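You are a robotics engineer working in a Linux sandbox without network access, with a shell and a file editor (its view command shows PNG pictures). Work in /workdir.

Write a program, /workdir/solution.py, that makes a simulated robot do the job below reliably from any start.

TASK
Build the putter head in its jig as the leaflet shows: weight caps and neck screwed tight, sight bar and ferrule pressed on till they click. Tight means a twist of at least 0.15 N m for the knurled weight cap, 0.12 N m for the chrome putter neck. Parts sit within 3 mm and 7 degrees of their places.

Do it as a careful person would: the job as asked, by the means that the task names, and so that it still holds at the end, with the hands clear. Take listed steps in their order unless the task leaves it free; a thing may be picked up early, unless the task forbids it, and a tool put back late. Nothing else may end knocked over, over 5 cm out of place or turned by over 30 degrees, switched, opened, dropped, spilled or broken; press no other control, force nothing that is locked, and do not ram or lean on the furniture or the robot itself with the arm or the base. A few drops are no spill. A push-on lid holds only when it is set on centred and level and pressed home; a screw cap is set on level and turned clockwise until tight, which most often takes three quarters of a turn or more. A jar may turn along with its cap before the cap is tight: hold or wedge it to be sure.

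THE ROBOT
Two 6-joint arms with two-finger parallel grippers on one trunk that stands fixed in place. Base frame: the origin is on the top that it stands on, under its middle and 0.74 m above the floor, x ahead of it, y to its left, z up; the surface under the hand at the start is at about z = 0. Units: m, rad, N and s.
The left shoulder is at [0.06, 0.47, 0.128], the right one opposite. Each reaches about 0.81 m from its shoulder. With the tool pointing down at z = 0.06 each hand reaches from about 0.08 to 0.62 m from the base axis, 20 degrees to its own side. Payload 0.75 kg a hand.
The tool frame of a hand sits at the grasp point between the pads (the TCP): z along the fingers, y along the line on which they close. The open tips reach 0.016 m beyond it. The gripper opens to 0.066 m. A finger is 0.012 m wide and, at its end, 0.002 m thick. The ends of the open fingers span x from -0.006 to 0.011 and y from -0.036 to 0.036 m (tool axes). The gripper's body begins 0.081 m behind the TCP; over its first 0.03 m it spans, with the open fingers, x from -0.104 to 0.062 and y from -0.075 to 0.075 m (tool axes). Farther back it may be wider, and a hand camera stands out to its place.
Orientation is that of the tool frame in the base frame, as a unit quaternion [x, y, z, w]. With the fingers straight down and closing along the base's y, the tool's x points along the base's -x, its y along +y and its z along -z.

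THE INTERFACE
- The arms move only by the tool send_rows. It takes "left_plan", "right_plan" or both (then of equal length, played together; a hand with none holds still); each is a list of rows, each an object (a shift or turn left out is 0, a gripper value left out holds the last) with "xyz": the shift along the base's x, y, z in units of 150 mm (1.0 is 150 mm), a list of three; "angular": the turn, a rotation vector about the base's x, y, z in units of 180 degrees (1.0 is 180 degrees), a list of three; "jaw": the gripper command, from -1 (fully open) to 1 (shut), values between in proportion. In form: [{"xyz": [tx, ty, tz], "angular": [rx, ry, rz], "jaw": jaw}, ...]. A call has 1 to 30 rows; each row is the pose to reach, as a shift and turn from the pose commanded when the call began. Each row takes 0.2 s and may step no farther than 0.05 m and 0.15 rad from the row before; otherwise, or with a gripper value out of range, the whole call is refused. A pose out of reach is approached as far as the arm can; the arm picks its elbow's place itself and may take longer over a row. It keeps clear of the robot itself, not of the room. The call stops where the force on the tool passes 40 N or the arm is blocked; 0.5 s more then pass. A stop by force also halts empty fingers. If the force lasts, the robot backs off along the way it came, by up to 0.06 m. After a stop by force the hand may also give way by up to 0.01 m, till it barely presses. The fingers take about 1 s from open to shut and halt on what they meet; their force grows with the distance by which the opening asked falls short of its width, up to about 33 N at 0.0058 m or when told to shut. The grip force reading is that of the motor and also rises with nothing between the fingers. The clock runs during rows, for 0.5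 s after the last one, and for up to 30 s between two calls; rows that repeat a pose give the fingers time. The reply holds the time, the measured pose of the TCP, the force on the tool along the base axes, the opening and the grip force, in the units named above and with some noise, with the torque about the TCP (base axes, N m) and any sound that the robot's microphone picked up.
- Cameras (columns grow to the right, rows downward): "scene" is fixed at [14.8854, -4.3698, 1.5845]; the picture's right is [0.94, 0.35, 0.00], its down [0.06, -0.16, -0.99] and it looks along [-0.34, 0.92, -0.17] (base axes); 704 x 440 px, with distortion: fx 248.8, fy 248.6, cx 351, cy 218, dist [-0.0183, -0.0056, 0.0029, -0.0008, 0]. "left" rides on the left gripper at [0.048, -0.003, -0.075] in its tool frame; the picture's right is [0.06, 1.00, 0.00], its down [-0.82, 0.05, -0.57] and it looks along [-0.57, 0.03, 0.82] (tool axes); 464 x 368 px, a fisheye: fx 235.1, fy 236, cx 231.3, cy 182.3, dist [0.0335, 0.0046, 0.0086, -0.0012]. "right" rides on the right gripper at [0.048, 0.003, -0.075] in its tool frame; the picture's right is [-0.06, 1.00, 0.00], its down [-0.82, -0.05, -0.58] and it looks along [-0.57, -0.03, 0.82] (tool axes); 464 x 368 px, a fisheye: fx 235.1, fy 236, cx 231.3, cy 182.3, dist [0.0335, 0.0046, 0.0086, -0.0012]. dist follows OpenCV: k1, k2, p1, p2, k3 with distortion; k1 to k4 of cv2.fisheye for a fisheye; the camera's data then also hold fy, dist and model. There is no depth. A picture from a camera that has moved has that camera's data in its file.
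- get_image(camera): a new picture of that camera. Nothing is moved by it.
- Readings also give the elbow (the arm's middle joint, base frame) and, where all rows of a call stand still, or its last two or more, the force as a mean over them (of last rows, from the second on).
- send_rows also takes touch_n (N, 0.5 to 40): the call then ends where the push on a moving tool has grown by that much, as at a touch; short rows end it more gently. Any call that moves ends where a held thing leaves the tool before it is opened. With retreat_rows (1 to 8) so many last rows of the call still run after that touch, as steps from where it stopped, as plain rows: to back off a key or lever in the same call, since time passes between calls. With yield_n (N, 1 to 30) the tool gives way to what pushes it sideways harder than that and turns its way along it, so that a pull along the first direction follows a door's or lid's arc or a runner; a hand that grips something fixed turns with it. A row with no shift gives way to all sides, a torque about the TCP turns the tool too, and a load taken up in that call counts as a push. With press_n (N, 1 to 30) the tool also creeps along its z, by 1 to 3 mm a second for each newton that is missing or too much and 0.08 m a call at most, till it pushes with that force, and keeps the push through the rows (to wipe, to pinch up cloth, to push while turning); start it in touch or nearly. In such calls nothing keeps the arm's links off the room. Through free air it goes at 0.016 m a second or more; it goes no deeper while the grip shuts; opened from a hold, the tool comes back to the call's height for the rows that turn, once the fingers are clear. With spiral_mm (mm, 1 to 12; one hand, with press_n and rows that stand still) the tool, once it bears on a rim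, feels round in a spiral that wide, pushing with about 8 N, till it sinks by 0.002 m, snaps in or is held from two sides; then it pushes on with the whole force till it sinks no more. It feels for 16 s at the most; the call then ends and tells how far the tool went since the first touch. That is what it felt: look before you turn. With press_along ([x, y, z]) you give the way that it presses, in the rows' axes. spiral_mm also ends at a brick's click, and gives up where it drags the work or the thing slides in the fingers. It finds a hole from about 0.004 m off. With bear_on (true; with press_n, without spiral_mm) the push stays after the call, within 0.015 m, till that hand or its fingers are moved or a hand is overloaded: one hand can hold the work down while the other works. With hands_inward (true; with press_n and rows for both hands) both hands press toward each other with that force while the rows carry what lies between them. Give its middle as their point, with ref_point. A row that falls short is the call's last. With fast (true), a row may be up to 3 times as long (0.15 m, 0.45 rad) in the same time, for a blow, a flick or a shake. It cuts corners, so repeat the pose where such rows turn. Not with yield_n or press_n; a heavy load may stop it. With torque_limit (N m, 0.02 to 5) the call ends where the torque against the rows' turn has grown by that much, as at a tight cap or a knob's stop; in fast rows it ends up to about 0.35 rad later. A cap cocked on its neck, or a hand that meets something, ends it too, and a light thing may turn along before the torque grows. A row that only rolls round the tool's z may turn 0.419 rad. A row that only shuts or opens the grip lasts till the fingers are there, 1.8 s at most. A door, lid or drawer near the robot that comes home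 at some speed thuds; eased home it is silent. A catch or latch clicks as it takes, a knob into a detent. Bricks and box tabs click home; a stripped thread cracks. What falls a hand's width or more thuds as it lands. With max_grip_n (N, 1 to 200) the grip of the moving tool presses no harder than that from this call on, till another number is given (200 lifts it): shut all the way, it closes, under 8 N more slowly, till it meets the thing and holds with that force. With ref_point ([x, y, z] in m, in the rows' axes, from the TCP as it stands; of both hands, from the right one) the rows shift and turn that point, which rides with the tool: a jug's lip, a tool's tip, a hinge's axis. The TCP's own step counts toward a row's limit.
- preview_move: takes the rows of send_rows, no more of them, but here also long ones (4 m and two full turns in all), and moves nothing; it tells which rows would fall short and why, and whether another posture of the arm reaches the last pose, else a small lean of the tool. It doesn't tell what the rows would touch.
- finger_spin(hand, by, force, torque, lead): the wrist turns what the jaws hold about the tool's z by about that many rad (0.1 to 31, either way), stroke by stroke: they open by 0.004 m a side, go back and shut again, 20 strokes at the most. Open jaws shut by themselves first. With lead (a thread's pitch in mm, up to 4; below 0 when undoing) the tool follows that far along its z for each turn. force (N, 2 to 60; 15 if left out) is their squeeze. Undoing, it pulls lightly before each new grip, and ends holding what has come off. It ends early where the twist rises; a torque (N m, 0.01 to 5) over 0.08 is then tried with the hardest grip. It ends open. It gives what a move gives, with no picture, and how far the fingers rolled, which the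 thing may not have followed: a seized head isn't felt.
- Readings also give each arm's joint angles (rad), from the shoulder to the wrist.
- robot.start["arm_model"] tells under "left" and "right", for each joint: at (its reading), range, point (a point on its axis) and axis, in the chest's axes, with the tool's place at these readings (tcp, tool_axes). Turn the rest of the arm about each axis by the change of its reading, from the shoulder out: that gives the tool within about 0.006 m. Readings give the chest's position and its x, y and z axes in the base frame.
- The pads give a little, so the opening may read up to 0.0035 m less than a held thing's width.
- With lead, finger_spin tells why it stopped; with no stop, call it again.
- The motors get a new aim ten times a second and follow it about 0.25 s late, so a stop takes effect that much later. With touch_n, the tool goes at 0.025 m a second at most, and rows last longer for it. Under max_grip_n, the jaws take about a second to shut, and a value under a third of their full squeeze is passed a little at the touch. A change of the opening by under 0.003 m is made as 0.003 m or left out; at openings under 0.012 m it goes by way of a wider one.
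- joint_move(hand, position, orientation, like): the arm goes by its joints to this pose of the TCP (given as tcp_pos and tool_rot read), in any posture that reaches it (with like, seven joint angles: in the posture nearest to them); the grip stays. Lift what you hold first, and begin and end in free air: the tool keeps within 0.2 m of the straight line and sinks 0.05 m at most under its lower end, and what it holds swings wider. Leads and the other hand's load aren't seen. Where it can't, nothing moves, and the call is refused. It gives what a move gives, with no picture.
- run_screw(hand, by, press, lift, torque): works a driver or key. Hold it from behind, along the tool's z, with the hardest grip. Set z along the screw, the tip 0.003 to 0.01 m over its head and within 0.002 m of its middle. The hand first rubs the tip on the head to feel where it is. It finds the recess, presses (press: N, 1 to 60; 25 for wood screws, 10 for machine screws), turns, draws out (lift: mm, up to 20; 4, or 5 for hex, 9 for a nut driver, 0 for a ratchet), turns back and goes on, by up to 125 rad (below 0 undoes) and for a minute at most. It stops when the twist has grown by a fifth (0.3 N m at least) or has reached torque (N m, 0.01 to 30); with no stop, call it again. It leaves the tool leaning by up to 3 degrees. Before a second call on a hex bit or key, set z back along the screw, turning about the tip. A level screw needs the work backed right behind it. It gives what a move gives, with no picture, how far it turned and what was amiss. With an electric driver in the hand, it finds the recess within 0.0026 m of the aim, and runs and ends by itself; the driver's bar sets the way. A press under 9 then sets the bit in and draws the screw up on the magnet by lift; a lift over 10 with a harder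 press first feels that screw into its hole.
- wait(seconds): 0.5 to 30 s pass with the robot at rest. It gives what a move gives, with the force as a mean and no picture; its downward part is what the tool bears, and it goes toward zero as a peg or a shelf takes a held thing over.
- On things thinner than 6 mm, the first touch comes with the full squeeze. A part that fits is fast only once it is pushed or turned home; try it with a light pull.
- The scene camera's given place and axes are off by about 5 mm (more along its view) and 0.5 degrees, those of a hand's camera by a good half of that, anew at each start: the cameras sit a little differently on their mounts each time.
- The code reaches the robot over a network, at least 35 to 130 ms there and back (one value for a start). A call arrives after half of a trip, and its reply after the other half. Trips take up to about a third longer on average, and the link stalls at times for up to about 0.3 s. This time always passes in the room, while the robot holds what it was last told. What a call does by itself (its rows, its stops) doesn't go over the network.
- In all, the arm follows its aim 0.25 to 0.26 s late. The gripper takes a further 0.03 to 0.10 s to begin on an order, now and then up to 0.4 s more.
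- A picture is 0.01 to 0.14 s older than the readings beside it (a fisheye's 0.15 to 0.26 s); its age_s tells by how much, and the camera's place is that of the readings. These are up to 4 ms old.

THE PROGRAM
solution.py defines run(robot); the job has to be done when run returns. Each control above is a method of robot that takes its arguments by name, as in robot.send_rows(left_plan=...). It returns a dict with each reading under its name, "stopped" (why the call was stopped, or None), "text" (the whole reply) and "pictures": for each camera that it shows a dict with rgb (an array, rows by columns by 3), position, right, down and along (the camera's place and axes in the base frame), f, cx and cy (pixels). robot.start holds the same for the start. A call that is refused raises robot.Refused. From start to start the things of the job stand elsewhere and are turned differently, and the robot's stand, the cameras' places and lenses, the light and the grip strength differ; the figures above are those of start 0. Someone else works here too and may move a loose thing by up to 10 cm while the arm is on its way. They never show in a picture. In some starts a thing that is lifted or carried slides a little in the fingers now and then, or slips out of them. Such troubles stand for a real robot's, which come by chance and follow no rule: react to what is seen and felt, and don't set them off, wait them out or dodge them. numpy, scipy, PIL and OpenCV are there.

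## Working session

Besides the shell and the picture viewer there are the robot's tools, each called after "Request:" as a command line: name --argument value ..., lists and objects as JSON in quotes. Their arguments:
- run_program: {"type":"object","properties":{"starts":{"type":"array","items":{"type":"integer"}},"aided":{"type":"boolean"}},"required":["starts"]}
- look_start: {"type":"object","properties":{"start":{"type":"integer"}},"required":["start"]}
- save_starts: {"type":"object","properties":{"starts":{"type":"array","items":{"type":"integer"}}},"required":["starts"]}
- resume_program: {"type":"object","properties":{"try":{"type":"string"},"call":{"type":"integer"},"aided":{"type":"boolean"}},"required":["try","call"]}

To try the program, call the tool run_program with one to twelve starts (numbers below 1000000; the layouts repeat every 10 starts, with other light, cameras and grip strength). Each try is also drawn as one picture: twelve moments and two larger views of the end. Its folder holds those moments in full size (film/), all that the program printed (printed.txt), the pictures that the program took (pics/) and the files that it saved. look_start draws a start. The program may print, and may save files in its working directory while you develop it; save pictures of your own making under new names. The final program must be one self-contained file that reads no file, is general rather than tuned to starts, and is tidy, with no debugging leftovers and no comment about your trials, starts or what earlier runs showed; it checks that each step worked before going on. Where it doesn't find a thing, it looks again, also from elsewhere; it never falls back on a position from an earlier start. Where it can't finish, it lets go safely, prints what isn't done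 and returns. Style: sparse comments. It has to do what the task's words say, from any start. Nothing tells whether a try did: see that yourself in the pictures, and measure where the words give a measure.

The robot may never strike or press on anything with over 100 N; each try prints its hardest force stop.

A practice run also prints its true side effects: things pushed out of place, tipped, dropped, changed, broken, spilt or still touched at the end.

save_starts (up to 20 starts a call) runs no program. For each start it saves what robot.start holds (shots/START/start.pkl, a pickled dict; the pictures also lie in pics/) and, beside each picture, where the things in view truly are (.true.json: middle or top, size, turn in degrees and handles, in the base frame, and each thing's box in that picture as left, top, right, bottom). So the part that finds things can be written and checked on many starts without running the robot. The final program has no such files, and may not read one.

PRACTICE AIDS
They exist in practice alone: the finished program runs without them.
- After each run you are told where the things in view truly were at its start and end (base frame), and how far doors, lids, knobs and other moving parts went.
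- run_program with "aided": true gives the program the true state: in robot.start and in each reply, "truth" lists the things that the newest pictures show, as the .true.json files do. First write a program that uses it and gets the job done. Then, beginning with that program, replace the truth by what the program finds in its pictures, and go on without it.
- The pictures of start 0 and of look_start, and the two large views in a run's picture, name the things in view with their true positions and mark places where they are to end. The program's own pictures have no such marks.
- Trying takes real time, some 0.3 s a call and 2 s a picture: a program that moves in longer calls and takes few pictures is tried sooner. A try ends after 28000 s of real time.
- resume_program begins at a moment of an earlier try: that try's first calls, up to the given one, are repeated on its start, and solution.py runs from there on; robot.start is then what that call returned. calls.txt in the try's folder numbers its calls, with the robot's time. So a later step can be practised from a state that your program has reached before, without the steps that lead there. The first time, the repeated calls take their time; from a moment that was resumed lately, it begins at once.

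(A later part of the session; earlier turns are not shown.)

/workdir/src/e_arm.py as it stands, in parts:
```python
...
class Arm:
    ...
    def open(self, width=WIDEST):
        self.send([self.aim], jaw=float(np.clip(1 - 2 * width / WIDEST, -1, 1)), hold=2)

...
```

```bash
cd /workdir && cat > /tmp/t5.py <<'E'
import pickle,numpy as np
np.set_printoptions(suppress=True,linewidth=200,precision=1)
X=pickle.load(open('/workdir/runs/009_start6/log.pkl','rb'))['extra']
f=lambda v:' '.join('%5.1f'%(x*1e3) for x in v)
for rows in(1,3):
  for size in(3,6,12,24):
    for side in(1,-1):
        S=[x for x in X if x[:3]==(rows,size,side) and x[9]>1]
        e=np.array([x[3]-x[5]-x[8] for x in S]);dq=np.array([x[5]-x[4] for x in S]);cr=np.array([x[6]-x[5] for x in S if x[9]%4>1])
        print(rows,'%2d %2d'%(size,side),'dq',f(dq.mean(0)),'| e',f(e.mean(0)),'| sd',f(e.std(0)),'| creep',f(np.abs(cr).max(0)))
for x in X:
    if x[:2] in((1,3),(1,12)): print(x[1],'dc',f(x[3]-x[7]),'dq',f(x[5]-x[4]),'e',f(x[3]-x[5]-x[8]),'cr',f(x[6]-x[5]))
E
python3 /tmp/t5.py
```

```text
1  3  1 dq   4.4   1.7   7.5   3.3  -8.1   5.8 | e   5.0  10.3   8.7   4.8  -3.0   0.8 | sd   0.9   1.2   3.0   1.7   2.7   2.6 | creep   0.2   1.5   1.2   0.1   0.4   1.8
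1  3 -1 dq  -3.9  -2.3  -6.3  -3.4   7.4  -6.2 | e  -2.1 -12.8  -3.6   0.9  -4.2  -6.5 | sd   1.6   1.3   1.2   1.7   1.2   3.1 | creep   0.3   1.4   1.1   0.3   0.3   0.0
1  6  1 dq   6.6   6.5   8.2   6.9  -7.4   6.5 | e   4.9   9.2   9.6   2.3  -4.8   1.8 | sd   1.5   1.8   1.6   2.2   2.8   2.7 | creep   0.2   0.3   2.0   0.1   1.8   3.1
1  6 -1 dq  -6.7  -6.5  -8.9  -6.6   8.9  -6.6 | e  -2.6 -12.3  -6.3  -0.9  -2.4  -8.2 | sd   1.0   2.1   2.7   1.7   3.3   2.2 | creep   0.1   0.7   0.6   0.2   0.3   0.0
1 12  1 dq  12.5  11.7  13.6  14.3 -14.9  12.8 | e   5.2   9.5   9.9   3.9  -4.5   3.1 | sd   2.0   1.7   3.1   3.0   2.4   3.4 | creep   0.4   0.4   2.9   0.2   2.0   1.8
1 12 -1 dq -12.1 -11.4 -14.0 -14.5  15.3 -12.5 | e  -2.3 -12.7  -5.4   1.4  -2.9  -6.7 | sd   1.2   1.9   2.9   1.6   3.5   2.3 | creep   2.8   1.4   0.9   2.0   0.3   2.1
1 24  1 dq  26.9  23.0  28.0  22.6 -26.9  23.8 | e   3.9  13.0   5.3   4.5  -2.4   1.6 | sd   2.1   2.2   3.8   2.7   3.9   3.6 | creep   0.1   0.9   1.3   0.0   1.2   0.0
1 24 -1 dq -27.0 -22.4 -29.1 -22.8  28.6 -24.2 | e  -0.9  -9.4  -9.3  -0.5  -1.5  -8.4 | sd   1.5   2.2   2.6   2.4   2.5   1.7 | creep   0.2   1.3   1.9   0.2   1.9   0.3
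3  3  1 dq   4.2   4.5   6.4   5.5  -5.4   4.5 | e   3.9   9.1   8.9   2.8  -3.4   0.8 | sd   1.2   1.3   1.1   2.2   1.4   1.3 | creep   0.5   1.1   1.2   0.2   0.6   0.3
3  3 -1 dq  -4.8  -4.3  -6.3  -4.8   5.0  -4.3 | e  -2.6 -11.2  -6.3   1.0  -0.9  -8.0 | sd   1.5   2.0   1.8   1.4   1.3   1.9 | creep   0.8   0.2   1.5   0.3   3.5   0.2
3  6  1 dq   6.0   5.9   9.1   6.8 -10.6   7.7 | e   5.2   9.9   7.9   3.4  -2.4   1.4 | sd   2.1   0.9   1.7   2.3   1.7   3.8 | creep   0.8   0.2   1.3   0.4   0.7   1.8
3  6 -1 dq  -5.4  -5.6  -8.9  -7.8  10.5  -7.1 | e  -2.8 -11.9  -6.8  -0.4  -2.0  -6.9 | sd   1.0   2.0   2.2   0.8   2.3   2.1 | creep   0.7   0.5   1.2   0.4   0.7   0.1
3 12  1 dq  14.3  10.8  16.3  10.0 -16.5  13.4 | e   4.9  10.9   7.7   4.6  -2.8   1.6 | sd   1.1   1.9   3.4   1.4   2.8   3.3 | creep   1.2   2.0   1.4   0.1   0.5   1.7
3 12 -1 dq -13.5 -10.3 -17.9 -10.7  17.9 -11.8 | e  -1.3 -12.6  -5.3  -0.9  -3.1  -7.3 | sd   1.3   1.5   2.0   2.3   1.1   1.5 | creep   1.8   1.4   1.5   0.3   0.3   1.7
3 24  1 dq  27.1  24.6  27.5  22.5 -26.0  26.3 | e   4.4  10.5   7.9   5.1  -5.9   1.0 | sd   1.2   2.2   2.4   1.9   2.0   3.9 | creep   0.6   1.2   3.5   2.0   5.5   0.2
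3 24 -1 dq -26.7 -23.9 -28.0 -22.4  26.4 -26.2 | e  -1.2 -10.9  -5.6  -1.0  -3.8  -6.9 | sd   0.9   1.6   1.7   2.2   1.8   3.4 | creep   0.3   1.4   0.6   0.3   0.4   0.9
3 dc  -9.1 -23.6  -2.9  -7.0   6.4 -10.3 dq  -1.9  -2.0  -3.0  -7.3   1.8   0.1 e  -3.2 -10.9  -8.7   2.3   2.6  -5.4 cr   0.0   0.0   0.0   0.0   0.0   0.0
3 dc  10.9  25.8  22.1   9.8  -7.0  10.3 dq   0.3   8.9  -0.0   8.2   0.1   5.0 e   7.4   6.0  13.5   3.9  -4.5  -0.1 cr   0.0   0.0   0.0   0.0   0.0   0.0
3 dc -10.2 -26.5 -20.0  -9.3   7.1 -11.4 dq   0.1  -5.6  -3.7  -6.3   7.4  -5.1 e  -2.9 -14.9  -2.9   0.9  -4.8  -6.5 cr  -0.3  -1.4  -0.1  -0.0  -0.3  -0.0
3 dc   9.3  25.5  18.5   6.8  -7.6  13.3 dq   3.3   3.5   3.0   1.6  -5.4   9.5 e   3.4   8.5  12.7   6.2  -6.6  -2.6 cr   0.2   0.4   0.6  -0.1   0.1   1.8
3 dc -10.1 -24.5 -17.7  -4.4   7.0 -13.0 dq  -5.1  -2.3  -2.1   1.7   3.0 -14.2 e  -1.8 -14.0  -3.4   0.2  -2.6  -3.1 cr   0.0   0.0   0.0   0.0   0.0   0.0
3 dc  11.2  24.4  18.0   6.2  -7.5  12.0 dq   5.1   0.2   6.0   0.4  -6.2  12.1 e   4.4  10.2   8.6   6.0  -3.9  -3.3 cr   0.0   0.0   0.0   0.0   0.0   0.0
3 dc -11.6 -22.9 -18.2  -8.1   7.1 -13.0 dq  -5.3  -1.7  -7.4  -5.4   6.7 -12.2 e  -1.9 -11.0  -2.2   3.4  -3.4  -4.1 cr  -0.3  -0.2  -1.1  -0.2  -0.2  -0.0
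3 dc  11.3  22.7  19.0   8.6  -8.0  13.9 dq   3.6   0.1  13.8   8.6 -12.2   7.2 e   6.1  11.8   4.1   3.6   0.9   2.7 cr   0.1   1.5  -0.0   0.1   0.3   0.0
3 dc -12.5 -22.9 -19.4  -9.0   8.9 -14.7 dq  -1.5   0.1 -13.3  -8.5  15.8  -0.0 e  -5.1 -12.7  -2.1   3.0  -6.3 -12.0 cr   0.0   0.0   0.0   0.0   0.0   0.0
3 dc  11.8  22.3  19.6   8.7  -8.9  13.0 dq   0.8   0.6   7.6  10.5 -10.8  -1.6 e   5.8   9.1   9.9   1.2  -4.4   2.6 cr   0.0   0.0   0.0   0.0   0.0   0.0
3 dc -10.8 -24.2 -21.7  -7.6   7.2 -11.1 dq  -2.5  -2.7  -6.9  -7.1   7.3   1.8 e  -2.5 -12.4  -4.9   0.7  -4.6 -10.3 cr  -0.1  -1.4  -0.1   0.1  -0.3  -0.0
3 dc  10.4  26.6  21.4   5.6  -6.0  13.8 dq   3.1   5.4   5.2  -0.0  -5.4   1.0 e   4.9  10.2  11.4   6.2  -4.9   2.5 cr   0.1   0.8   0.1   0.1   0.4   0.0
3 dc -10.3 -24.3 -20.2  -6.0   7.0 -12.8 dq  -5.5  -3.8  -4.1   1.8   6.4  -4.9 e   0.1 -11.2  -4.8  -1.7  -4.6  -5.4 cr   0.0   0.0   0.0   0.0   0.0   0.0
3 dc  12.5  22.9  21.4   7.2  -7.3  12.4 dq   7.8   1.7   7.4   0.2  -8.7   6.8 e   4.8  10.0   9.2   5.3  -3.2   0.1 cr   0.0   0.0   0.0   0.0   0.0   0.0
3 dc -12.6 -23.6 -20.7  -5.7   5.8 -13.2 dq  -7.3  -0.4  -6.7   0.2   5.4  -8.8 e  -0.5 -13.1  -4.8  -0.5  -2.9  -4.3 cr  -0.2  -0.5  -0.5  -0.3  -0.1  -0.0
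3 dc  12.5  25.1  18.5   6.8  -4.4  13.7 dq   6.7   0.3   9.4   1.8  -8.1   5.7 e   5.5  12.1   4.8   4.8   1.0   3.7 cr   0.1  -0.1   1.2  -0.1  -0.4   0.0
12 dc -16.6 -32.8 -25.3 -13.0  12.4 -18.3 dq  -8.5 -10.7  -7.2 -15.4   4.7  -1.8 e  -2.8 -10.3 -10.1   3.1  -0.4 -12.6 cr   0.0   0.0   0.0   0.0   0.0   0.0
12 dc  21.4  34.9  27.6  14.8 -14.0  20.3 dq  16.0  12.0  14.2  13.6 -13.8   9.8 e   2.6  12.6   3.3   4.3  -0.6  -2.2 cr   0.0   0.0   0.0   0.0   0.0   0.0
12 dc -21.2 -33.3 -27.7 -16.3  15.5 -20.4 dq -16.2 -10.7 -14.7 -13.8  13.8 -15.0 e  -2.4 -10.1  -9.6   1.8   1.2  -7.5 cr  -0.8  -0.7  -0.9  -0.0   0.3  -2.1
12 dc  18.8  32.7  26.9  18.0 -17.2  21.0 dq  11.3  15.3   6.7  16.0 -10.1  10.4 e   5.9   8.1  11.4   3.7  -6.3   5.1 cr   0.1  -0.1   1.4   0.1  -0.2   0.0
12 dc -17.9 -33.1 -27.1 -15.9  18.5 -22.8 dq  -9.0 -12.9 -13.2 -14.5  14.1  -8.5 e  -3.0 -12.0  -3.8   2.2  -1.7  -9.2 cr   0.0   0.0   0.0   0.0   0.0   0.0
12 dc  17.6  32.2  29.5  15.6 -17.3  22.1 dq   7.2  10.6  17.9  16.3 -16.4   7.2 e   7.3   9.6   7.8   1.5  -2.6   5.6 cr   0.0   0.0   0.0   0.0   0.0   0.0
12 dc -18.2 -32.6 -30.1 -16.5  16.0 -20.1 dq  -7.3 -10.8 -14.8 -18.2  12.5  -9.2 e  -3.6 -12.3  -7.5   3.2   0.9  -5.3 cr  -2.8  -0.5  -0.5   0.3  -0.2  -1.9
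12 dc  18.3  34.2  28.1  17.0 -16.1  22.6 dq  10.4  12.2  12.9  17.9 -12.2  11.9 e   7.1  10.2   8.2   2.0  -2.8   7.2 cr   0.1   0.0   1.0   0.0  -0.1   0.0
12 dc -19.7 -32.2 -27.8 -17.0  17.0 -23.2 dq -10.1  -9.2 -15.3 -17.8  18.9  -7.9 e  -2.6 -12.9  -5.3   2.8  -4.6  -8.1 cr   0.0   0.0   0.0   0.0   0.0   0.0
12 dc  21.4  33.2  27.4  17.1 -17.3  21.2 dq  13.2  12.5  10.5  17.6 -18.3  10.0 e   5.7   7.9  11.6   2.3  -3.6   3.1 cr   0.0   0.0   0.0   0.0   0.0   0.0
12 dc -19.0 -33.8 -28.3 -17.2  17.5 -22.7 dq  -9.8 -10.4 -15.8 -16.0  22.8 -10.2 e  -3.5 -15.5  -0.9   1.0  -8.9  -9.4 cr  -0.1  -0.5  -0.5   0.1  -0.2  -0.0
12 dc  19.1  33.4  30.5  15.7 -16.2  22.4 dq   9.9  10.2  15.0  15.8 -15.8   8.2 e   5.9   8.1  15.2   0.8  -9.1   4.8 cr   0.4   0.4   2.9   0.2  -2.0   1.8
12 dc -21.0 -34.5 -30.4 -16.6  14.8 -22.7 dq -15.5 -11.7 -15.3 -14.1  13.9 -16.0 e  -0.1 -15.1  -2.8  -1.9  -6.2  -3.7 cr   0.0   0.0   0.0   0.0   0.0   0.0
12 dc  21.1  34.7  28.4  17.8 -14.8  24.9 dq  19.5  10.3  15.6   7.5 -15.8  22.9 e   1.6   9.3   9.9   8.4  -5.1  -1.7 cr   0.0   0.0   0.0   0.0   0.0   0.0
12 dc -19.7 -34.7 -27.1 -15.2  15.0 -22.7 dq -17.1 -14.3  -9.0  -7.4  11.1 -20.6 e  -1.1 -11.0  -8.1   0.5  -1.1  -3.8 cr   0.6  -1.4  -0.0  -2.0  -0.2   1.6
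12 dc  20.2  33.5  29.3  15.2 -16.6  22.0 dq  15.9  10.9  16.3   9.0 -15.8  18.9 e   2.7  13.1   4.9   8.7  -1.8  -2.3 cr   0.1   0.3   0.5   0.0   0.1   0.0
```

```bash
cd /workdir && ls -la . src tools && wc -l src/*.py tools/*.py
```

```text
.:
total 100
drwxr-xr-x  9 agent agent  4096 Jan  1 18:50 .
drwxr-xr-x 22 root  root   4096 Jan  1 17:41 ..
drwxr-xr-x  2 agent agent  4096 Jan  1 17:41 pics
drwxr-xr-x  9 agent agent  4096 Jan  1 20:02 runs
drwxr-xr-x 26 agent agent  4096 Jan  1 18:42 shots
-rw-r--r--  1 agent agent 58262 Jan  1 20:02 solution.py
drwxr-xr-x  2 agent agent  4096 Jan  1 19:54 src
drwxr-xr-x  3 agent agent  4096 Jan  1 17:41 start0
drwxr-xr-x  2 agent agent  4096 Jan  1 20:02 tools
drwxr-xr-x  2 agent agent  4096 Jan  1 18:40 view

src:
total 72
drwxr-xr-x 2 agent agent  4096 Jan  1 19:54 .
drwxr-xr-x 9 agent agent  4096 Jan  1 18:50 ..
-rw-r--r-- 1 agent agent  7605 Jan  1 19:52 a_geom.py
-rw-r--r-- 1 agent agent  5436 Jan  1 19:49 b_models.py
-rw-r--r-- 1 agent agent 12749 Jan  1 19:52 c_see.py
-rw-r--r-- 1 agent agent  6439 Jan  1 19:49 d_find.py
-rw-r--r-- 1 agent agent 11558 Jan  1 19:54 e_arm.py
-rw-r--r-- 1 agent agent 11513 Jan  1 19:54 f_cell.py

tools:
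total 96
drwxr-xr-x 2 agent agent 4096 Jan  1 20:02 .
drwxr-xr-x 9 agent agent 4096 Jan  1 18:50 ..
-rw-r--r-- 1 agent agent 3861 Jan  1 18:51 ba.py
-rw-r--r-- 1 agent agent 1915 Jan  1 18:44 base0.py
-rw-r--r-- 1 agent agent  427 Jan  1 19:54 build.py
-rw-r--r-- 1 agent agent 8326 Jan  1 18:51 c1.pkl
-rw-r--r-- 1 agent agent  698 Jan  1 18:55 c2.pkl
-rw-r--r-- 1 agent agent 1807 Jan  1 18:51 calib1.py
-rw-r--r-- 1 agent agent 3201 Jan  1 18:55 calib2.py
-rw-r--r-- 1 agent agent  292 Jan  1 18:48 crop.py
-rw-r--r-- 1 agent agent 1699 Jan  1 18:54 d_kin_old.py
-rw-r--r-- 1 agent agent  201 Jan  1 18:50 dev.py
-rw-r--r-- 1 agent agent 2110 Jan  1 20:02 devtail.py
-rw-r--r-- 1 agent agent 1091 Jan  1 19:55 fake.py
-rw-r--r-- 1 agent agent 1513 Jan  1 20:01 jlog.py
-rw-r--r-- 1 agent agent  727 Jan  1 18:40 mont.py
-rw-r--r-- 1 agent agent 3989 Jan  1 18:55 pmodels.py
-rw-r--r-- 1 agent agent 1696 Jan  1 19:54 snaps.py
-rw-r--r-- 1 agent agent 1768 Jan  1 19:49 tfind.py
-rw-r--r-- 1 agent agent 4974 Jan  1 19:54 x1.py
-rw-r--r-- 1 agent agent  852 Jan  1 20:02 x2.py
  227 src/a_geom.py
  102 src/b_models.py
  260 src/c_see.py
  115 src/d_find.py
  228 src/e_arm.py
  220 src/f_cell.py
   63 tools/ba.py
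   35 tools/base0.py
   10 tools/build.py
   29 tools/calib1.py
   51 tools/calib2.py
    7 tools/crop.py
   41 tools/d_kin_old.py
    6 tools/dev.py
   63 tools/devtail.py
   17 tools/fake.py
   25 tools/jlog.py
   16 tools/mont.py
   49 tools/pmodels.py
   24 tools/snaps.py
   24 tools/tfind.py
  127 tools/x1.py
   23 tools/x2.py
 1762 total
```

```bash
cd /workdir && cat src/a_geom.py src/b_models.py
```

```text
"""Builds the putter head in its jig, guided by fitting part models to the cameras' pictures."""
import cv2
import numpy as np
from scipy.ndimage import gaussian_filter1d
from scipy.spatial.transform import Rotation

MM = 1e-3
DEG = np.pi / 180
UP = np.array([0.0, 0.0, 1.0])


# ---------------------------------------------------------------- poses

def rot(vec):
    return Rotation.from_rotvec(vec).as_matrix()


def rotvec(R):
    return Rotation.from_matrix(R).as_rotvec()


def orthogonal(R):
    u, _, v = np.linalg.svd(R)
    return u @ v


def pose(p=(0, 0, 0), R=None):
    T = np.eye(4)
    T[:3, 3] = p
    if R is not None:
        T[:3, :3] = R
    return T


def flat(x, y, z=0.0, yaw=0.0):
    return pose((x, y, z), rot(UP * yaw))


def at_mm(x, y, z=0.0, yaw=0.0):
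    return flat(x * MM, y * MM, z * MM, yaw * DEG)


def inv(T):
    return pose(-T[:3, :3].T @ T[:3, 3], T[:3, :3].T)


def apply(T, P):
    return np.asarray(P) @ T[:3, :3].T + T[:3, 3]


def nudged(T, d):
    """T shifted by d[:3] and turned about its own origin by d[3:], in the parent's axes."""
    return pose(T[:3, 3] + d[:3], rot(d[3:]) @ T[:3, :3])


def gap(A, B):
    """The nudge that takes B to A."""
    return np.r_[A[:3, 3] - B[:3, 3], rotvec(A[:3, :3] @ B[:3, :3].T)]


def raised(T, dz):
    return pose(T[:3, 3] + UP * dz, T[:3, :3])


def yaw_of(T):
    return np.arctan2(T[1, 0] - T[0, 1], T[0, 0] + T[1, 1])


def tilt_of(T):
    return np.arccos(np.clip(T[2, 2], -1, 1))


def wrap(a):
    return (a + np.pi) % (2 * np.pi) - np.pi


def norm(v):
    return np.linalg.norm(v, axis=-1)


def unit(v):
    return v / (norm(v)[..., None] + 1e-12)


# ---------------------------------------------------------------- solids (sizes in mm)

class Prism:
    """A convex solid between two polygons with matching corners."""

    def __init__(self, low, high, colour):
        low, high = np.array(low, float) * MM, np.array(high, float) * MM
        self.colour = colour
        corners = np.vstack([low, high])
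        self.centre = (corners.min(0) + corners.max(0)) / 2
        self.radius = norm(corners - self.centre).max()
        nxt = np.roll(np.arange(len(low)), -1)
        normals = np.vstack([np.cross(low[nxt] - low + high[nxt] - high, high - low)]
                            + [np.cross(p, p[nxt]).sum(0) for p in (low, high)])
        on_face = np.vstack([low, low[0], high[0]])
        normals = unit(normals * np.sign((normals * (on_face - corners.mean(0))).sum(1))[:, None])
        self.normals, self.offsets = normals, (normals * on_face).sum(1)
        self.starts, self.ends = np.vstack([low, high, low]), np.vstack([low[nxt], high[nxt], high])

    def edges(self, eye):
        return self.starts, self.ends

    def distance(self, P):
        return (P @ self.normals.T - self.offsets).max(-1)

    def hit(self, eye, rays):
        rate = rays @ self.normals.T
        rate[np.abs(rate) < 1e-9] = 1e-9
        t = (self.offsets - self.normals @ eye) / rate
        enter = np.where(rate < 0, t, -np.inf)
        face = enter.argmax(1)
        near = enter[np.arange(len(t)), face]
        far = np.where(rate > 0, t, np.inf).min(1)
        return np.where((near < far) & (near > 0), near, np.inf), self.normals[face]


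class Cylinder:
    def __init__(self, x, y, r, z0, z1, colour):
        self.colour = colour
        self.centre = np.array([x, y, (z0 + z1) / 2]) * MM
        self.r, self.half = r * MM, (z1 - z0) / 2 * MM
        self.radius = np.hypot(self.r, self.half)

    def edges(self, eye):
        a = np.linspace(0, 2 * np.pi, 49)
        e = eye - self.centre
        side = np.arccos(min(1.0, self.r / max(np.hypot(e[0], e[1]), 1e-9)))
        a = np.r_[a, np.arctan2(e[1], e[0]) + np.array([side, -side])]
        rim = self.centre + self.r * np.c_[np.cos(a), np.sin(a), 0 * a]
        low, high = rim - UP * self.half, rim + UP * self.half
        return np.vstack([low[:48], high[:48], low[49:]]), np.vstack([low[1:49], high[1:49], high[49:]])

    def distance(self, P):
        e = P - self.centre
        return np.maximum(norm(e[..., :2]) - self.r, np.abs(e[..., 2]) - self.half)

    def hit(self, eye, rays):
        e = eye - self.centre
        a = (rays[:, :2] ** 2).sum(1) + 1e-12
        b = rays[:, :2] @ e[:2]
        disc = b * b - a * (e[:2] @ e[:2] - self.r ** 2)
        root = np.sqrt(np.maximum(disc, 0))
        dz = np.where(np.abs(rays[:, 2]) < 1e-9, 1e-9, rays[:, 2])
        cap_in, cap_out = (-np.sign(dz) * self.half - e[2]) / dz, (np.sign(dz) * self.half - e[2]) / dz
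        wall_in = (-b - root) / a
        near, far = np.maximum(wall_in, cap_in), np.minimum((root - b) / a, cap_out)
        normal = (e + rays * near[:, None]) * [1 / self.r, 1 / self.r, 0]
        normal[cap_in > wall_in] = -np.sign(dz[cap_in > wall_in, None]) * UP
        return np.where((disc > 0) & (near < far) & (near > 0), near, np.inf), normal


def slab(outline, z0, z1, colour, top=None):
    top = outline if top is None else top
    return Prism([(x, y, z0) for x, y in outline], [(x, y, z1) for x, y in top], colour)


def rect(x0, x1, y0, y1):
    return [(x0, y0), (x1, y0), (x1, y1), (x0, y1)]


def box(x0, x1, y0, y1, z0, z1, colour):
    return slab(rect(x0, x1, y0, y1), z0, z1, colour)


def tongue(x0, x1, y0, y1, r0, r1):
    """A rectangle whose two corners at y1 are rounded."""
    a = np.linspace(0, np.pi / 2, 6)
    return ([(x0, y0), (x1, y0)] + [(x1 - r1 + r1 * np.cos(t), y1 - r1 + r1 * np.sin(t)) for t in a]
            + [(x0 + r0 - r0 * np.sin(t), y1 - r0 + r0 * np.cos(t)) for t in a])


def mirrored(outline, sign):
    return [(sign * x, y) for x, y in outline]


class Body:
    """Solids with a pose: in the world, or in the frame of its parent."""

    def __init__(self, name, solids, T=None, parent=None):
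        self.name, self.solids, self.parent = name, solids, parent
        self.T = np.eye(4) if T is None else T

    def world(self):
        return self.T if self.parent is None else self.parent.world() @ self.T

    def place(self, T):
        self.T = T if self.parent is None else inv(self.parent.world()) @ T

    def attach(self, parent):
        T = self.world()
        self.parent = parent
        self.place(T)

    def distance(self, P):
        local = apply(inv(self.world()), P)
        return np.min([s.distance(local) for s in self.solids], axis=0)

    def rides_on(self, other):
        return self is other or (self.parent is not None and self.parent.rides_on(other))


def cast(bodies, eye, rays):
    """Range, colour, upward part of the normal and body index of what each ray meets first."""
    n = len(rays)
    depth = np.where(rays[:, 2] < -1e-3, -eye[2] / np.minimum(rays[:, 2], -1e-3), 9.0)
    colour, facing, owner = np.tile(np.array(TABLE, float), (n, 1)), np.ones(n), np.full(n, -1)
    for k, body in enumerate(bodies):
        if not body.solids:
            continue
        T = body.world()
        e, d = apply(inv(T), eye), rays @ T[:3, :3]
        to = np.array([s.centre for s in body.solids]) - e
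        reach = (to ** 2).sum(1) - np.array([s.radius for s in body.solids]) ** 2
        close = (to @ d.T) > np.where(reach > 0, np.sqrt(np.abs(reach)), -9)[:, None]
        for solid, row in zip(body.solids, close):
            idx = np.flatnonzero(row)
            if len(idx):
                t, normal = solid.hit(e, d[idx])
                won = t < depth[idx]
                idx = idx[won]
                depth[idx], colour[idx], owner[idx] = t[won], solid.colour, k
                facing[idx] = normal[won] @ T[2, :3]
    return depth, colour, facing, owner


# ---------------------------------------------------------------- the kit (mm; +y is the putter's rear)

TABLE, WOOD, STEEL, BASE = (88, 130, 105), (210, 175, 122), (198, 204, 211), (74, 73, 73)
NYLON, WHITE, BLACK, HOLE = (245, 245, 236), (250, 250, 244), (66, 66, 72), (26, 26, 30)
BLUE, ORANGE, RED, DARK_RED = (52, 110, 205), (238, 128, 48), (205, 45, 45), (105, 14, 18)
BRASS, GREY, FINGER, JET = (138, 106, 40), (122, 120, 120), (40, 43, 42), (30, 28, 28)
MIRROR = (-1, -1, -1)
VAGUE = ("leaflet", "knuckle", "palm")

JIG_TOP, BAR_TOP, WING_TOP, PLATE_THICK = 14.0, 20.0, 4.0, 5.0
STUD_X, STUD_Y, STUD_TOP = 39.0, 32.0, 27.0
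PIN_X, PIN_Y, PIN_TOP, NECK_STUD_TOP = 45.0, -34.0, 26.0, 35.0
POCKET_Y, SLOT_Y = -34.6, -45.4
NECK_SHOULDER, NECK_TOP = 42.0, 62.0


def jig_solids():
    solids = [box(-98, 98, -77, 77, 0, 4.7, BASE), box(-80, 80, -75, 75, 4.7, JIG_TOP, STEEL)]
    blocks = [(rect(37, 53, -54.8, -45.2), rect(37, 53, -54.8, -48.5)), (rect(31, 47, 55.2, 64.8), rect(31, 47, 58.5, 64.8))]
    blocks += [(rect(56.2, 65.8, y - 8, y + 8), rect(59.5, 65.8, y - 8, y + 8)) for y in (-30, 25)]
    for s in (1, -1):
        for foot, top in blocks:
            foot, top = mirrored(foot, s), mirrored(top, s)
            solids += [slab(foot, JIG_TOP, 19.8, NYLON), slab(foot, 19.8, 23.8, NYLON, top)]
        solids.append(Cylinder(s * 14.5, 35, 3.7, JIG_TOP, 20.2, NYLON))
    return solids


def frame_solids():
    slot, pocket = (SLOT_Y - 2.3, SLOT_Y + 2.3), (POCKET_Y - 5.5, POCKET_Y + 5.5)
    solids = [box(-33.6, 33.6, slot[1], pocket[0], 0, BAR_TOP, BLACK), box(-33.6, 33.6, pocket[1], -25, 0, BAR_TOP, BLACK),
              box(-33.6, 33.6, -50, slot[1], 0, 2, BLACK), box(-21.5, 21.5, -25, 3, 0, WING_TOP, BLACK),
              box(-6.8, 6.8, -25, 42.8, 0, BAR_TOP - 0.5, BLACK), box(-20.5, 20.5, *pocket, 0, BAR_TOP - 0.3, HOLE)]
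    for s in (1, -1):
        solids += [slab(mirrored(outline, s), 0, BAR_TOP, BLACK) for outline in (
            rect(33.6, 56, -50, -25), rect(29.6, 33.6, -50, slot[0]), rect(20.5, 33.6, *pocket))]
        solids += [slab(mirrored(tongue(21.5, 56, -25, 50, 13.5, 13.5), s), 0, WING_TOP, BLACK),
                   Cylinder(s * STUD_X, STUD_Y, 2.6, WING_TOP, STUD_TOP, GREY),
                   Cylinder(s * PIN_X, PIN_Y, 2.6, BAR_TOP, NECK_STUD_TOP if s > 0 else PIN_TOP, GREY)]
    return solids


def plate_solids():
    solids = [box(-56, 56, -9, 9, 0, PLATE_THICK, WHITE), slab(tongue(-17, 17, 9, 79, 8, 8), 0, PLATE_THICK, WHITE)]
    for s in (1, -1):
        solids += [Cylinder(s * PIN_X, 0, 3.4, 1, PLATE_THICK + 0.05, (110, 100, 85)),
                   box(s * 7 - 1.6, s * 7 + 1.6, 17, 73, PLATE_THICK, 8.4, WHITE)]
    return solids


def ring_solids(colour):
    return [Cylinder(0, 0, 13, 0, 8, colour)]


def cap_solids():
    return [Cylinder(0, 0, 12, 0, 10, MIRROR), Cylinder(0, 0, 12.02, 10, 10.3, GREY)]


def neck_solids():
    return [Cylinder(0, 0, 8.6, 0, 12, MIRROR), Cylinder(0, 0, 7, 12, NECK_SHOULDER - 0.3, MIRROR),
            Cylinder(0, 0, 7.02, NECK_SHOULDER - 0.3, NECK_SHOULDER, GREY),
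            Cylinder(0, 0, 4.2, NECK_SHOULDER, NECK_TOP - 0.3, MIRROR), Cylinder(0, 0, 4.22, NECK_TOP - 0.3, NECK_TOP, GREY)]


def finger_solids(s):
    def section(x0, x1, y0, y1, z):
        return [(x, s * y, z) for x, y in rect(x0, x1, y0, y1)]
    finger = [Prism(section(-2.2, 7.7, 0, 1.7, 16.15), section(-18.8, 17, 4.5, 21.4, -30), FINGER)]
    knuckle = [Prism(section(-27, 16, 4, 28, -30), section(-45, 16, 8, 50, -72), FINGER),
               box(10, 27.5, *sorted((6 * s, 30 * s)), -66, -41, FINGER)]
    return finger, knuckle


class Kit:
    """Everything on the table, each part where the kit holds it."""

    def __init__(self):
        self.jig = Body("jig", jig_solids())
        self.frame = Body("frame", frame_solids())
        self.board = Body("peg board", [box(-115, 115, -87.5, 87.5, 0, 8, WOOD)])
        self.rest = Body("plate rest", [box(-50, 50, -95, 95, 0, 8, WOOD), box(-42.4, 42.4, -84, -66, 8, 16, WOOD)])
        self.leaflet = Body("leaflet", [slab(rect(-210, 210, -97, 97), 0, 265, WHITE, rect(-210, 210, 43, 47))])

        def on_board(name, solids, x, y, yaw=0):
            return Body(name, solids, at_mm(x, y, 8, yaw), self.board)
        self.brass = [on_board("brass ring", ring_solids(BRASS), x, -57.5) for x in (-30, -90)]
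        self.red = [on_board("red ring", ring_solids(DARK_RED), x, -57.5) for x in (90, 30)]
        self.caps = [on_board("weight cap", cap_solids(), x, 2.5) for x in (-90, -30)]
        self.neck = on_board("neck", neck_solids(), 30, 2.5)
        self.ferrule = on_board("ferrule", [Cylinder(0, 0, 7, 0, 15, JET)], 90, 2.5)
        self.damper = on_board("damper", [box(-20, 20, -5, 5, 0, 14, BLUE)], -55, 62.5)
        self.bar = on_board("sight bar", [box(-5, 5, -27, 27, 0, 10, RED), box(-1.2, 1.2, -26, 26, 9, 10.1, WHITE)], 50, 62.5, 90)
        self.insert = Body("face insert", [box(-33, 33, -2, 2, 0, 23, ORANGE)], at_mm(0, -75, 8), self.rest)
        self.plate = Body("crown plate", plate_solids(), at_mm(0, -25, 16), self.rest)
        self.stands = [self.jig, self.frame, self.board, self.rest]
        self.bodies = self.stands + [*self.brass, *self.red, *self.caps, self.neck, self.ferrule, self.damper, self.bar,
                                     self.insert, self.plate]

    def family(self, body):
        return [b for b in self.bodies if b.rides_on(body)]
```

```bash
cd /workdir && cat src/e_arm.py
```

```text
# ---------------------------------------------------------------- arms

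class Failed(Exception):
    pass


class Chain:
    """Kinematics of one six-joint arm in the base frame."""
    JOINTS = [0, 1, 3, 4, 5, 6]

    def __init__(self, start, side):
        m = start["arm_model"][side]
        chest = pose(start["chest position"], np.array(start["chest axes"]).T)
        self.zero, self.range = (np.array(m[k], float)[self.JOINTS] for k in ("at", "range"))
        self.points = apply(chest, np.array(m["point"])[self.JOINTS])
        self.axes = unit(np.array(m["axis"])[self.JOINTS]) @ chest[:3, :3].T
        self.tool = chest @ pose(m["tcp"], orthogonal(np.array(m["tool_axes"]).T))
        self.upright, points, axes = self.frames(np.zeros(6))
        self.shoulder, self.wrist = points[1], apply(inv(self.upright), points[4])
        self.links = points[2] - points[1], points[4] - points[2]
        self.signs = np.sign(axes[range(6), [2, 1, 1, 2, 1, 2]])

    def frames(self, q):
        """The tool's pose, and each joint's point and axis."""
        T, points, axes = np.eye(4), [], []
        for p, a, R in zip(self.points, self.axes, rot(self.axes * (q - self.zero)[:, None])):
            points.append(apply(T, p))
            axes.append(T[:3, :3] @ a)
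            T = T @ pose(p - R @ p, R)
        return T @ self.tool, np.array(points), np.array(axes)

    def pose(self, q):
        return self.frames(q)[0]

    def jacobian(self, q):
        T, points, axes = self.frames(q)
        return T, np.vstack([np.cross(axes, T[:3, 3] - points).T, axes.T])

    def spare(self, goal):
        """How much farther the wrist could stretch."""
        return norm(np.array(self.links)).sum() - norm(apply(goal, self.wrist) - self.shoulder)

    def solve(self, goal, near=None):
        """The elbow-up joint angles that reach the goal, or None."""
        to = apply(goal, self.wrist) - self.shoulder
        d, (a, b) = norm(to), norm(np.array(self.links))
        if not 0.1 < d < a + b - 0.3 * MM:
            return None
        heading, lean = np.arctan2(to[1], to[0]), np.arctan2(norm(to[:2]), to[2])
        upper = lean - np.arccos((a * a + d * d - b * b) / (2 * a * d)) - np.arctan2(*self.links[0][[0, 2]])
        fore = lean + np.arccos((b * b + d * d - a * a) / (2 * b * d)) - np.arctan2(*self.links[1][[0, 2]])
        hand = Rotation.from_euler("ZY", [heading, fore]).inv() * Rotation.from_matrix(goal[:3, :3] @ self.upright[:3, :3].T)
        q = np.r_[heading, upper, fore - upper, hand.as_euler("ZYZ")] * self.signs
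        if near is not None:
            q = near + wrap(q - near)
        for _ in range(2):
            T, J = self.jacobian(q)
            q = q + np.linalg.solve(J.T @ J + 1e-7 * np.eye(6), J.T @ gap(goal, T))
        return q


TIP, PAD_MIDDLE, WIDEST = 16.15 * MM, 2.7 * MM, 66 * MM
STIFFNESS = np.array([52.0, 102.0, 102.0, 12.0, 16.0, 6.0])
STILL = 0.25e-3
FINGER_POINTS = np.vstack([np.linspace(s.starts[:4], s.starts[4:8], 10).reshape(-1, 3) for s in sum(finger_solids(1), [])[:2]])
FINGER_POINTS = np.vstack([FINGER_POINTS, (FINGER_POINTS[::2] + FINGER_POINTS[1::2]) / 2])
PALM_POINTS = np.array([(x, y, z) for x in range(-100, 63, 16) for y in range(-75, 76, 15) for z in (-83, -111)
                        if abs(y) <= 30 or abs(x) <= 36] + [(x, y, -64) for x in (36, 56) for y in (-14, 0, 14)]) * MM


class Arm:
    """One arm. Its joints sag and stick, so each command leads the wanted angle by `sag` and `slack`."""

    def __init__(self, robot, side, start):
        self.robot, self.side = robot, side
        self.chain = Chain(start, side)
        self.offset, self.slack = np.zeros(6), np.zeros(6)
        self.tool = Body("tool", [])
        self.fingers, self.bodies = [], []
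        for s in (1, -1):
            finger, knuckle = finger_solids(s)
            self.fingers.append(Body("finger", finger, None, self.tool))
            self.bodies += [self.fingers[-1], Body("knuckle", knuckle, None, self.fingers[-1])]
        self.camera = Body("camera", [], inv(self.chain.tool) @ camera_pose(start["pictures"][side]), self.tool)
        self.held, self.sounds = None, []
        self.read(start)
        self.aim = self.q + self.sag(self.q)

    def read(self, reply):
        self.reply = reply
        q = np.array(reply[self.side + "_joint angles"], float)[Chain.JOINTS]
        T, J = self.chain.jacobian(q)
        told = pose(reply[self.side + "_tcp_pos"], Rotation.from_quat(reply[self.side + "_tool_rot"]).as_matrix())
        trust = np.array([4.0, 4.0, 4.0, 0.4, 0.4, 0.4]) ** 2
        self.q = q + np.linalg.solve((J.T * trust) @ J + np.eye(6), J.T @ (trust * gap(told, T)))
        self.force, self.torque = (np.array(reply[self.side + key], float) for key in ("_ft_force", "_wrist_torque"))
        self.width = reply[self.side + "_gripper_width"]
        self.tool.T = self.chain.pose(self.q + self.offset)
        for s, finger in zip((1, -1), self.fingers):
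            finger.T = pose((0, s * self.width / 2, 0))

    def believe(self, T):
        """Takes T as the tool's true pose."""
        now, J = self.chain.jacobian(self.q + self.offset)
        for _ in range(4):
            self.offset = self.offset + np.linalg.solve(J.T @ J + 1e-5 * np.eye(6), J.T @ gap(T, now))
            now, J = self.chain.jacobian(self.q + self.offset)
        self.tool.T = now

    def angles(self, goal, near=None):
        """The readings at which the tool is truly at the goal, or None."""
        q = self.chain.solve(goal, near)
        if q is None:
            return None
        q = q - self.offset
        return q if ((q > self.chain.range[:, 0] + 0.04) & (q < self.chain.range[:, 1] - 0.04)).all() else None

    def levers(self, q):
        T, points, axes = self.chain.frames(q)
        return np.einsum("ijk,ik->ij", np.cross(np.array([points[2], points[4], T[:3, 3]]) - points[:, None], UP), axes)

    def sag(self, q):
        weights = [[0, 0, 0], [22, 31, -2], [0, 0, 36], [0, 0, 16], [0, 0, 16], [0, 0, 0]]
        return (self.levers(q) * weights).sum(1) * 1e-3

    def play(self, q):
        return np.array([4.0, 1.5 + 22.4 * abs(self.levers(q)[1, 1]), 8.8, 2.0, 2.0, 5.0]) * 1e-3

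    def send(self, aims, jaw=None, hold=1, **options):
        """Sends joint commands as rows, cut into steps and calls of the allowed size."""
        steps, last = [], self.aim
        for aim in aims:
            d = gap(self.chain.pose(aim), self.chain.pose(last))
            n = int(max(norm(d[:3]) / 0.04, norm(d[3:]) / 0.125, np.abs(aim - last).max() / 0.125)) + 1
            steps += list(np.linspace(last, aim, n + 1)[1:])
            last = aim
        steps += [last] * hold
        for first in range(0, len(steps), 30):
            origin, rows = self.chain.pose(self.aim), []
            for self.aim in steps[first:first + 30]:
                d = gap(self.chain.pose(self.aim), origin)
                rows.append({"xyz": (d[:3] / 0.15).tolist(), "angular": (d[3:] / np.pi).tolist()})
                if jaw is not None:
                    rows[-1]["jaw"] = jaw
            self.read(self.robot.send_rows(**{self.side + "_plan": rows}, **options))
            if self.reply["stopped"]:
                self.resync()
                return False
        return True

    def resync(self):
        """Guesses the command anew after the robot has changed it by itself."""
        self.aim, self.slack = self.q + self.sag(self.q), np.zeros(6)

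    def follow(self, path, touching=False, **options):
        """Runs through joint angles; in free air it then learns where the command stands."""
        aims, slack, before = [], self.slack, self.q
        last = before
        for q in path:
            stride = q - last
            slack = np.where(np.abs(stride) > STILL, np.sign(stride) * self.play(q), slack)
            if not aims and np.abs(slack - self.slack).max() > 3e-3:
                aims.append(last + self.sag(last) + slack)
            aims.append(q + self.sag(q) + slack)
            last = q
        if not self.send(aims, **options):
            return False
        self.slack = slack
        if not touching:
            play, rest = self.play(self.q), self.q + self.sag(self.q)
            moved = np.where(np.abs(stride) > 2e-3, stride, self.q - before)
            self.slack = np.where(np.abs(self.q - before) > 1.2e-3, np.sign(moved) * play, np.clip(self.aim - rest, -play, play))
            self.aim = rest + self.slack
        return True

    def line(self, goal, step=0.015, **options):
        d = gap(goal, self.tool.T)
        n = int(max(norm(d[:3]) / step, norm(d[3:]) / 0.1)) + 1
        path = [self.angles(nudged(self.tool.T, d * k / n), self.q) for k in range(1, n + 1)]
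        if any(q is None for q in path):
            raise Failed(f"the {self.side} arm can't reach")
        return self.follow(path, **options)

    def settle(self, goal, within=0.25 * MM, tries=6):
        """Brings the fingertips to the goal; the last millimetre is left to the wrist, which sticks least."""
        for _ in range(tries):
            T, J = self.chain.jacobian(self.q + self.offset)
            d = gap(goal, T)
            arm = T[:3, 2] * (TIP + 5 * MM)
            miss = np.r_[(d[:3] + np.cross(d[3:], arm))[:2], d[5] * 0.04]
            if abs(d[2]) > max(0.6 * MM, within) or norm(d[3:5]) > 0.6 * DEG or norm(miss[:2]) > max(1.5 * MM, within):
                self.line(goal)
            elif norm(miss) > within:
                wrist = np.vstack([(J[:3] + np.cross(J[3:].T, arm).T)[:2], J[5] * 0.04])[:, 3:]
                self.follow([self.q + np.r_[0, 0, 0, np.linalg.solve(wrist.T @ wrist + 1e-5 * np.eye(3), wrist.T @ miss)]])
            else:
                return

    def open(self, width=WIDEST):
        self.send([self.aim], jaw=float(np.clip(1 - 2 * width / WIDEST, -1, 1)), hold=2)

    def look(self):
        return View(self.robot.get_image(camera=self.side)["pictures"][self.side], self.camera)

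    def calibrate(self, pic):
        """Finds the camera's place on the gripper from the fingers in its picture."""
        view, given = View(pic, self.camera), self.camera.T
        self.camera.T = slide_search(view, self.bodies, self.fingers, self.camera, grid(x=(7, 0.5), y=(7, 0.5), z=(6, 2)))[0]
        return fit(view, self.bodies, self.fingers, {self.camera: sigma(3, 3, 0.2, 0.2)}, (8, 4, 3, 2), {self.camera: given})

    def outline(self, q, width):
        """Points on the fingers, and spheres round the rest of the arm, with their radii."""
        T, points, axes = self.chain.frames(q + self.offset)
        fingers = np.vstack([(FINGER_POINTS + [0, width / 2, 0]) * [1, s, 1] for s in (1, -1)])
        along = np.linspace(0, 1, 24)[:, None]
        upper = rot(axes[1] * -0.197 * self.chain.signs[1]) @ (points[2] - points[1]) * 0.98
        links = [(points[1] + along * upper, 0.02), (points[2] + along * (points[4] - points[2]), 0.036),
                 (points[4] + 0.45 * along[::3] * (T[:3, 3] - points[4]), 0.036), (apply(T, PALM_POINTS), 0.006)]
        return apply(T, fingers), np.vstack([p for p, _ in links]), np.concatenate([np.full(len(p), r) for p, r in links])

    def room(self, q, width, things):
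        """The least gap to the things and the table: of the fingers, and of the rest of the arm."""
        fingers, centres, radii = self.outline(q, width)
        P = np.vstack([fingers, centres])
        d = np.min([P[:, 2] + 2 * MM] + [b.distance(P) for b in things], axis=0)
        return d[:len(fingers)].min(), (d[len(fingers):] - radii).min()
```

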